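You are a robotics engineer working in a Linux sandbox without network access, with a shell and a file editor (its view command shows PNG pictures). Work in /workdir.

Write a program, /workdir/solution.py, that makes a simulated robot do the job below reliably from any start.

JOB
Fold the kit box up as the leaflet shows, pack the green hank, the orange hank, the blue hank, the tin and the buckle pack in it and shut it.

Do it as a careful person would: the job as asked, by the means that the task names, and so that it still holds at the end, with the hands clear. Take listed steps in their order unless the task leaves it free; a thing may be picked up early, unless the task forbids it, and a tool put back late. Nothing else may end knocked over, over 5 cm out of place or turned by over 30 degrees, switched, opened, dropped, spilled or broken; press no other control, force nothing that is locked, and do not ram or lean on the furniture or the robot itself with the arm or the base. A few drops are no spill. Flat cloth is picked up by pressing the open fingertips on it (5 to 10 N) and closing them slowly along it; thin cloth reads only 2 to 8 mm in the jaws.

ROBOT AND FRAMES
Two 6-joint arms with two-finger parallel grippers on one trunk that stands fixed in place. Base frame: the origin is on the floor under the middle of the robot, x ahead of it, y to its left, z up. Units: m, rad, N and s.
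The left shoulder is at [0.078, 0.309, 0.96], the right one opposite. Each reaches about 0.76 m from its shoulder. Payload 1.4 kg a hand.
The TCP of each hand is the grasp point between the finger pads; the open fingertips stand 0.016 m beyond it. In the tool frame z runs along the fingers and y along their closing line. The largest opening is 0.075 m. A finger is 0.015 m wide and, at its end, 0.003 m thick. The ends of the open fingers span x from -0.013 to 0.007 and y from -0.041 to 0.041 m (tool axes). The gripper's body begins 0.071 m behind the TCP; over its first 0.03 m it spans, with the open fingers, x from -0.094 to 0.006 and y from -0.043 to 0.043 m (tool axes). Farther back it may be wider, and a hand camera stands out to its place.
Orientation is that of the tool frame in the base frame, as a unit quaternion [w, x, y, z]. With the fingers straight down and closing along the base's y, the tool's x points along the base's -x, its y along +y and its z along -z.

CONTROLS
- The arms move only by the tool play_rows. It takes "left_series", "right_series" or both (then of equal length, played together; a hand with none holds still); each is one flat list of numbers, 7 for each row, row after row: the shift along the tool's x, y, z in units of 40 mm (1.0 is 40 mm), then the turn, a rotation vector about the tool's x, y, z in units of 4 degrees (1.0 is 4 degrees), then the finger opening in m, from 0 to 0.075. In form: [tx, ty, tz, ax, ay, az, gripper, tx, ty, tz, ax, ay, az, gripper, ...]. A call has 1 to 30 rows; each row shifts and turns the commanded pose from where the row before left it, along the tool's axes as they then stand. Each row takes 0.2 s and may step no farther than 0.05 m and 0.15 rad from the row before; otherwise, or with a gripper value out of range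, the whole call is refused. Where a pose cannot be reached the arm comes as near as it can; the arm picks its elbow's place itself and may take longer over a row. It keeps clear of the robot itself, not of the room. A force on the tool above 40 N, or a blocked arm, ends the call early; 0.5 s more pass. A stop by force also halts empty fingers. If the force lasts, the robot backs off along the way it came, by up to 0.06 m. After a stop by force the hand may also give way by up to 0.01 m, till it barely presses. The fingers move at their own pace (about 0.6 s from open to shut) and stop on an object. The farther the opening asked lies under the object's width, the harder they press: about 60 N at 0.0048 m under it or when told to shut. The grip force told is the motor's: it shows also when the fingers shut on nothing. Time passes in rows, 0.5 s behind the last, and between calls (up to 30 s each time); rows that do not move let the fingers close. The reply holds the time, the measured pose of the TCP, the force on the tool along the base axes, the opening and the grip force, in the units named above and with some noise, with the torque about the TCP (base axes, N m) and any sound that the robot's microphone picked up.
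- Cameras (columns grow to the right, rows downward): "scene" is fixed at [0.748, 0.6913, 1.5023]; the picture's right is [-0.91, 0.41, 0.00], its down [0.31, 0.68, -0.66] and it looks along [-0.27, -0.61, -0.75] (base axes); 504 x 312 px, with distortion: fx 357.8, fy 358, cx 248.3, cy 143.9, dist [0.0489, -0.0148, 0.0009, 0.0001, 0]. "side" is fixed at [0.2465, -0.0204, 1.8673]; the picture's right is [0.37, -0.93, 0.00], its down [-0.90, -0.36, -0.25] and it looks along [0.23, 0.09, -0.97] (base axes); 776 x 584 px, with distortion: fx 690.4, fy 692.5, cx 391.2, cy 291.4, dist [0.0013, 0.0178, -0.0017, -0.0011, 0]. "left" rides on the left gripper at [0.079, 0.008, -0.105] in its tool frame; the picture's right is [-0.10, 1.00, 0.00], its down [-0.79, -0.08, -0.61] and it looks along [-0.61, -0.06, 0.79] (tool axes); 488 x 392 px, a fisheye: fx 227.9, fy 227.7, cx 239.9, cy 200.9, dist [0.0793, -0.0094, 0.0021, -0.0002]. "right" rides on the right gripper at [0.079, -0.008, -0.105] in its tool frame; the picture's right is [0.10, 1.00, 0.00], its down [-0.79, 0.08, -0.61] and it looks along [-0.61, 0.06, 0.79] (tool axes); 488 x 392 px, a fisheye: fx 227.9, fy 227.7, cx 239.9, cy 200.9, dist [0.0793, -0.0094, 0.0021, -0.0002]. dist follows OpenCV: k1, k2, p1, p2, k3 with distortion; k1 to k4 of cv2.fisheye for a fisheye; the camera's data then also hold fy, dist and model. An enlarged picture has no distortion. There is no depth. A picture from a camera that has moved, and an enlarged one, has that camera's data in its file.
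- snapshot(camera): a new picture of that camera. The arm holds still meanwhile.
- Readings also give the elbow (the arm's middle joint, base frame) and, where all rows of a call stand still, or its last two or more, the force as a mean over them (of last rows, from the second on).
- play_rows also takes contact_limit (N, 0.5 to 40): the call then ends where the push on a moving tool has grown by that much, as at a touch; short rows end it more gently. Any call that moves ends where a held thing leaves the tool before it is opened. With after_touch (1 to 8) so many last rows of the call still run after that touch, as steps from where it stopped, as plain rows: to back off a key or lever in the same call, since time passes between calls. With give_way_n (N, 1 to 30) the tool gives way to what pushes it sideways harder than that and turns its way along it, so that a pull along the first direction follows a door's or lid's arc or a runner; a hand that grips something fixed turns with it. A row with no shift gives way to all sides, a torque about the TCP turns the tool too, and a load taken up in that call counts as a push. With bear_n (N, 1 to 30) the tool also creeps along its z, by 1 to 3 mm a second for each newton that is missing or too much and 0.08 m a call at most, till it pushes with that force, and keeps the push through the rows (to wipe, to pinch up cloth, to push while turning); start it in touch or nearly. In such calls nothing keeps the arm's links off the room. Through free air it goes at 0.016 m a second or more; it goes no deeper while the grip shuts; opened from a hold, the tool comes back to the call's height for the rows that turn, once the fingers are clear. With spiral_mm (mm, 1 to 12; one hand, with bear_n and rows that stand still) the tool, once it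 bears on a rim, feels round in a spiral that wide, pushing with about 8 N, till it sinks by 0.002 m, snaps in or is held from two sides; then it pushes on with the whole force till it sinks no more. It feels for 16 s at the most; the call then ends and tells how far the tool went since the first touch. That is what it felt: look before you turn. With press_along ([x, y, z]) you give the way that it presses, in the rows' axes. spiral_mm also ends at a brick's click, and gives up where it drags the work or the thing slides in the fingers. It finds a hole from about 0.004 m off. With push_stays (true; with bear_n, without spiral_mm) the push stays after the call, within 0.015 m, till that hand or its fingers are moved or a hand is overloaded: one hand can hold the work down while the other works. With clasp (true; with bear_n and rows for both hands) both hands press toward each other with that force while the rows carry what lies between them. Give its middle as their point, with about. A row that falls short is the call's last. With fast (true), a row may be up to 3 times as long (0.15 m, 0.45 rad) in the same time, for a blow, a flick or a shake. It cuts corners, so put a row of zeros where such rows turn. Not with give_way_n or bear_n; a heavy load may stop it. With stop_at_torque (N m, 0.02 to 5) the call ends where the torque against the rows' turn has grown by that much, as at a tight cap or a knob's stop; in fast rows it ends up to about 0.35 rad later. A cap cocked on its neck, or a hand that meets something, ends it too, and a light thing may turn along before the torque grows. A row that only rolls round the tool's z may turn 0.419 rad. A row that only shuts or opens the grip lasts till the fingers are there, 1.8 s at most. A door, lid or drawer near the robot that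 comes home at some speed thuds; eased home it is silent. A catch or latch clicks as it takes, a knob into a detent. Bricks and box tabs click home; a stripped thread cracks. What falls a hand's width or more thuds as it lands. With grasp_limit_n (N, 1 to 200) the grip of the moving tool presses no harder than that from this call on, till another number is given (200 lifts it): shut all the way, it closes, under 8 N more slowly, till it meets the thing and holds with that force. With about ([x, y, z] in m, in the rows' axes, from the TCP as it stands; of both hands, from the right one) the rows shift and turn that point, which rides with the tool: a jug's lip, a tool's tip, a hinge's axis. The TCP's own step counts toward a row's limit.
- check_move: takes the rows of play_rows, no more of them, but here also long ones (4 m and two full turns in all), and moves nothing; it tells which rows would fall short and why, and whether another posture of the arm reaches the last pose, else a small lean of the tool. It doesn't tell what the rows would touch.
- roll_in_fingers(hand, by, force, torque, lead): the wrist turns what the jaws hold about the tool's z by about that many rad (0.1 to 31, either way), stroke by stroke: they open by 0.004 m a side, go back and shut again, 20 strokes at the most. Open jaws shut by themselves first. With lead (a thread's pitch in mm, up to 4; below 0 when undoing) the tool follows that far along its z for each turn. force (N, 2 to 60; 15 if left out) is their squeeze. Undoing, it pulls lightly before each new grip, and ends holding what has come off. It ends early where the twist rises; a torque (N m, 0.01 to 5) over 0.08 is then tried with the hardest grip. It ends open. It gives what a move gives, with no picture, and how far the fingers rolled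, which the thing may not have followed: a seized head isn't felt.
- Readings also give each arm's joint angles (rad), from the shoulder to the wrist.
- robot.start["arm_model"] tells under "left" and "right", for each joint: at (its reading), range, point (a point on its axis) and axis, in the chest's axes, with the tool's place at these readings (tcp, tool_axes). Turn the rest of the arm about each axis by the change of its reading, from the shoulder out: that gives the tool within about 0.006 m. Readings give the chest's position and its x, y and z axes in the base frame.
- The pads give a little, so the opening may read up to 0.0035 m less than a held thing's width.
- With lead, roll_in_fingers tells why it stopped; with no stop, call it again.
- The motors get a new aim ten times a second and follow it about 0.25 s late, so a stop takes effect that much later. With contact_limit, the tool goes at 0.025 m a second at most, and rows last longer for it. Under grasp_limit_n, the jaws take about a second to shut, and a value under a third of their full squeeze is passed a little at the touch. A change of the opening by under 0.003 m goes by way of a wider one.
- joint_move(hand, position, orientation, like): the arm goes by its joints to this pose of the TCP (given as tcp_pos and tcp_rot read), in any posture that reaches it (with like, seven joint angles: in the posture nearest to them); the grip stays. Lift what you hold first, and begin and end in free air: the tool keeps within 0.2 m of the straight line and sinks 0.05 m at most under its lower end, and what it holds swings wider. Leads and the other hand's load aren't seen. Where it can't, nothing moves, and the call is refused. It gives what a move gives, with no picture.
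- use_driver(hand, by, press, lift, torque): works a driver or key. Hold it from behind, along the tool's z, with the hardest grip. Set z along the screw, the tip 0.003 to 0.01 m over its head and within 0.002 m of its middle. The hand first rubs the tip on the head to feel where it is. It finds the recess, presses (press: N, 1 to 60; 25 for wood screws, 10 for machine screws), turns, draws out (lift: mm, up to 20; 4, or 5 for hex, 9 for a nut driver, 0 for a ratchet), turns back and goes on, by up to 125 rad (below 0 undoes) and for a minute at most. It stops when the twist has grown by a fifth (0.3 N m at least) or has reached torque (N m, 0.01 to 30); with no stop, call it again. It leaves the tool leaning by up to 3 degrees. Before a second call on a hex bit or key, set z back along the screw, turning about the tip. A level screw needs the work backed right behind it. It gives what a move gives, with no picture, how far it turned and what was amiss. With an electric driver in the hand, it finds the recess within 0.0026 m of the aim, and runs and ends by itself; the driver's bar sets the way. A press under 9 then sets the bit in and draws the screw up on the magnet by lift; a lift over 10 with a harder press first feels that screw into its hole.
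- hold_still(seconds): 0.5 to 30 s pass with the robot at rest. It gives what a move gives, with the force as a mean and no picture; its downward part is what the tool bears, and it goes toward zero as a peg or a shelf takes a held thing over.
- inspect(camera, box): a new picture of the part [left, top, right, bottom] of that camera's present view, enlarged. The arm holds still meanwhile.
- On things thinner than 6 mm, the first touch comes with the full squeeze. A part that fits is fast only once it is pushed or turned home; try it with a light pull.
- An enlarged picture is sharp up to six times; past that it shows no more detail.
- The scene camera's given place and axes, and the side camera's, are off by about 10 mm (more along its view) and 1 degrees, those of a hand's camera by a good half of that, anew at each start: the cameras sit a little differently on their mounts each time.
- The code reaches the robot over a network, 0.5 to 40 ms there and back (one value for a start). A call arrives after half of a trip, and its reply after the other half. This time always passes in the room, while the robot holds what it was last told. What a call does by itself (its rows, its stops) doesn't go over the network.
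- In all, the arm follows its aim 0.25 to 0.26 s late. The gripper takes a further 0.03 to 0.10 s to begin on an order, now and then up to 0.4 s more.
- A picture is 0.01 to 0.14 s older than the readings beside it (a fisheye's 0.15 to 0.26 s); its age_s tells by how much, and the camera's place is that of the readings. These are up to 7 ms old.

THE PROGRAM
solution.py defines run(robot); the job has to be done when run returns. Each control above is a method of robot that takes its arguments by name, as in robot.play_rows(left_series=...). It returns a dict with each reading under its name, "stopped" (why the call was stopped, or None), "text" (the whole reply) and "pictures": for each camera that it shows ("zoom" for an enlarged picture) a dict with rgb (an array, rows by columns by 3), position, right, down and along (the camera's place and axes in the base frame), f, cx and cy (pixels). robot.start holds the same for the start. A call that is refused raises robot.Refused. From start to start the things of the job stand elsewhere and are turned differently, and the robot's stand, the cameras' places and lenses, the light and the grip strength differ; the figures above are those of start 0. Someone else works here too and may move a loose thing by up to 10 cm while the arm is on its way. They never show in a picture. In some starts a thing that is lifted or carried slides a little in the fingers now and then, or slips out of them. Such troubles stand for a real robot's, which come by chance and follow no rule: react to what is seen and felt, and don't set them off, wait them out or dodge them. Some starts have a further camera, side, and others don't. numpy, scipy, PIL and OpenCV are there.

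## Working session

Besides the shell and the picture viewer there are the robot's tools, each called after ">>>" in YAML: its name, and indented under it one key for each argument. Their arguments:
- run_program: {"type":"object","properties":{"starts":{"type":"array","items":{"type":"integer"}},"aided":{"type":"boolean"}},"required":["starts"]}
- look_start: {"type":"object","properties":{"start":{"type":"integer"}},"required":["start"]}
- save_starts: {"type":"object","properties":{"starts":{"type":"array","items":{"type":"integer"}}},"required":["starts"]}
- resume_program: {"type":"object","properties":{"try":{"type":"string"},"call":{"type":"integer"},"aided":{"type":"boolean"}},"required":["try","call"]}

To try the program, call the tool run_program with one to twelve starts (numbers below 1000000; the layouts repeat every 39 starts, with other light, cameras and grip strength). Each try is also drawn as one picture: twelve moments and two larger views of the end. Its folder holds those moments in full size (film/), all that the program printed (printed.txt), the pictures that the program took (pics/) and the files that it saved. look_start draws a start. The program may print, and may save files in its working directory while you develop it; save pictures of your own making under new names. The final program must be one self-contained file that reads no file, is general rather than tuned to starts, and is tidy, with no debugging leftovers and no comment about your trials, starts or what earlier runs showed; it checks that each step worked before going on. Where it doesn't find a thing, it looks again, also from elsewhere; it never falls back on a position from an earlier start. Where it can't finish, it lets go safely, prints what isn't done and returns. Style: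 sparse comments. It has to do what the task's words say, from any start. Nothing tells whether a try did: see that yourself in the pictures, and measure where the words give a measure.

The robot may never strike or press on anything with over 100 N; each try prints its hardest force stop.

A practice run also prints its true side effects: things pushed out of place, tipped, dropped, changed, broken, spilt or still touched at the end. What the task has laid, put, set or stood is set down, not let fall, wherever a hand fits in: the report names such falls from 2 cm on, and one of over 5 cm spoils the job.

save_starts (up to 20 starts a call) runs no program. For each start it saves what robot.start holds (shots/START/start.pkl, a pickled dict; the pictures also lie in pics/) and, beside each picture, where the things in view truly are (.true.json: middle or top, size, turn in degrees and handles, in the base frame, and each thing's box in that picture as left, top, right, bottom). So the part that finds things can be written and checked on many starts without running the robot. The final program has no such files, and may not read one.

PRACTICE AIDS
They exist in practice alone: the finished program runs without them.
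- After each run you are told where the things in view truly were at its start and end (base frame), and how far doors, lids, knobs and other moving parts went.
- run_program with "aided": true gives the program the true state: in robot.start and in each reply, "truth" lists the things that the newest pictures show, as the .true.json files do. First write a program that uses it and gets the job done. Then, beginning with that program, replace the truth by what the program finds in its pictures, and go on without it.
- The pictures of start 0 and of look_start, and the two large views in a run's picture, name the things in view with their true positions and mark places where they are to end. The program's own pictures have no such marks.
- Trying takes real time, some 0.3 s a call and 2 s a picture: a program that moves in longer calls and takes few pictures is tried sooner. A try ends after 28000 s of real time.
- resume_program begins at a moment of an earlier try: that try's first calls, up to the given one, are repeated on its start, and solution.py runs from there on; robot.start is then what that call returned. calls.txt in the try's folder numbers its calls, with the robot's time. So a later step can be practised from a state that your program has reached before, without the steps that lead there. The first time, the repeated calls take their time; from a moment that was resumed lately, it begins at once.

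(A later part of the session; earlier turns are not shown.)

View /workdir/my/sheet.png

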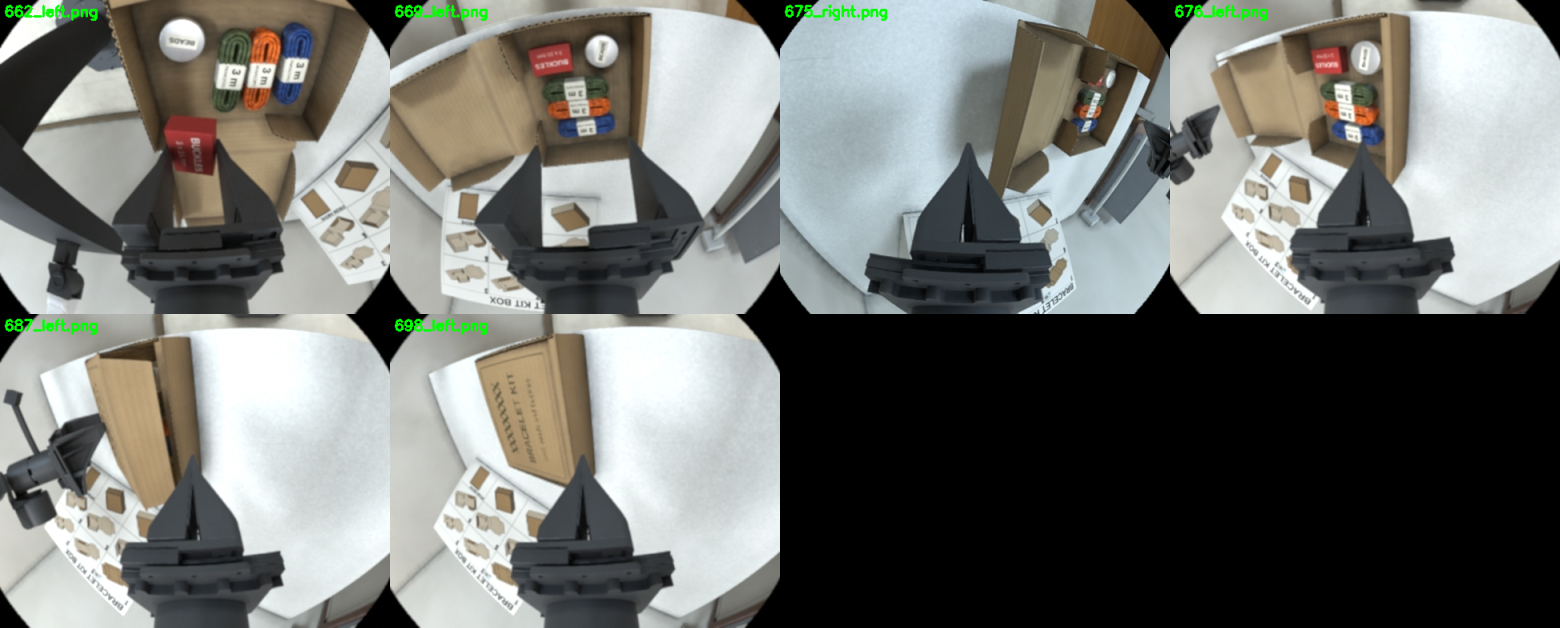

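```bash
cd /workdir; python3 -m py_compile solution.py && echo compiles; wc -l solution.py; for d in runs/115_start*; do cmp -s solution.py $d/solution.py && echo -n "same " || echo -n "DIFF($d) "; tail -1 $d/printed.txt; done; echo; grep -nE '^(import|from) |^\s+(import|from) ' solution.py; echo '--- files/truth/debug'; grep -nE 'open\(|imread|imwrite|np\.load|np\.save|pickle|truth|DEBUG|debug|TODO' solution.py; echo '--- prints'; grep -n 'print(' solution.py; echo '--- comments'; grep -nE '#' solution.py | head -60; echo '--- trial words'; grep -niE 'trial|earlier run|start [0-9]|run [0-9]' solution.py
```

```text
compiles
2611 solution.py
same The box is folded, packed and shut.
same The box is folded, packed and shut.
same The box is folded, packed and shut.
same The box is folded, packed and shut.
same The box is folded, packed and shut.
same The box is folded, packed and shut.
same The box is folded, packed and shut.
same The box is folded, packed and shut.
same The box is folded, packed and shut.
same The box is folded, packed and shut.
same The box is folded, packed and shut.
same The box is folded, packed and shut.

2:import itertools
3:import re
4:from collections import namedtuple
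5:from contextlib import contextmanager, suppress
6:from functools import cache, partial
8:import cv2
9:import numpy as np
10:from scipy.linalg import block_diag
11:from scipy.spatial.distance import cdist
12:from scipy.spatial.transform import Rotation
--- files/truth/debug
--- prints
2607:            print(f"Not done: {', '.join(what for what, _ in steps[i:])} ({why}).")
2610:        print("The box is folded, packed and shut.")
--- comments
209:# The blank, in its own frame: the origin under the middle of the base, y toward the lid.
704:# Length, width and height of the things to pack.
887:# An aim for a hand: the TCP's true pose, the opening, and the force and torque that the tool is to exert.
1258:# A way to do something: its cost, the hand, a function that gives its keys, and the stroke it belongs to.
1260:# For each wall that lies flat at first: its height, and the middle and half length of its straight edge (mm).
1497:            # Seen at a slant, a low flap can pass for a steep one.
2037:# Views of the table for the left hand, mirrored for the right: place, turn inward, pitch and roll.
2041:# Where the things go in the box (mm), their length along its y.
2358:            # An ear of a side that leans out stands in the way of the inner wall.
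2381:            # An ear that has come out again jams the back wall.
--- trial words
```

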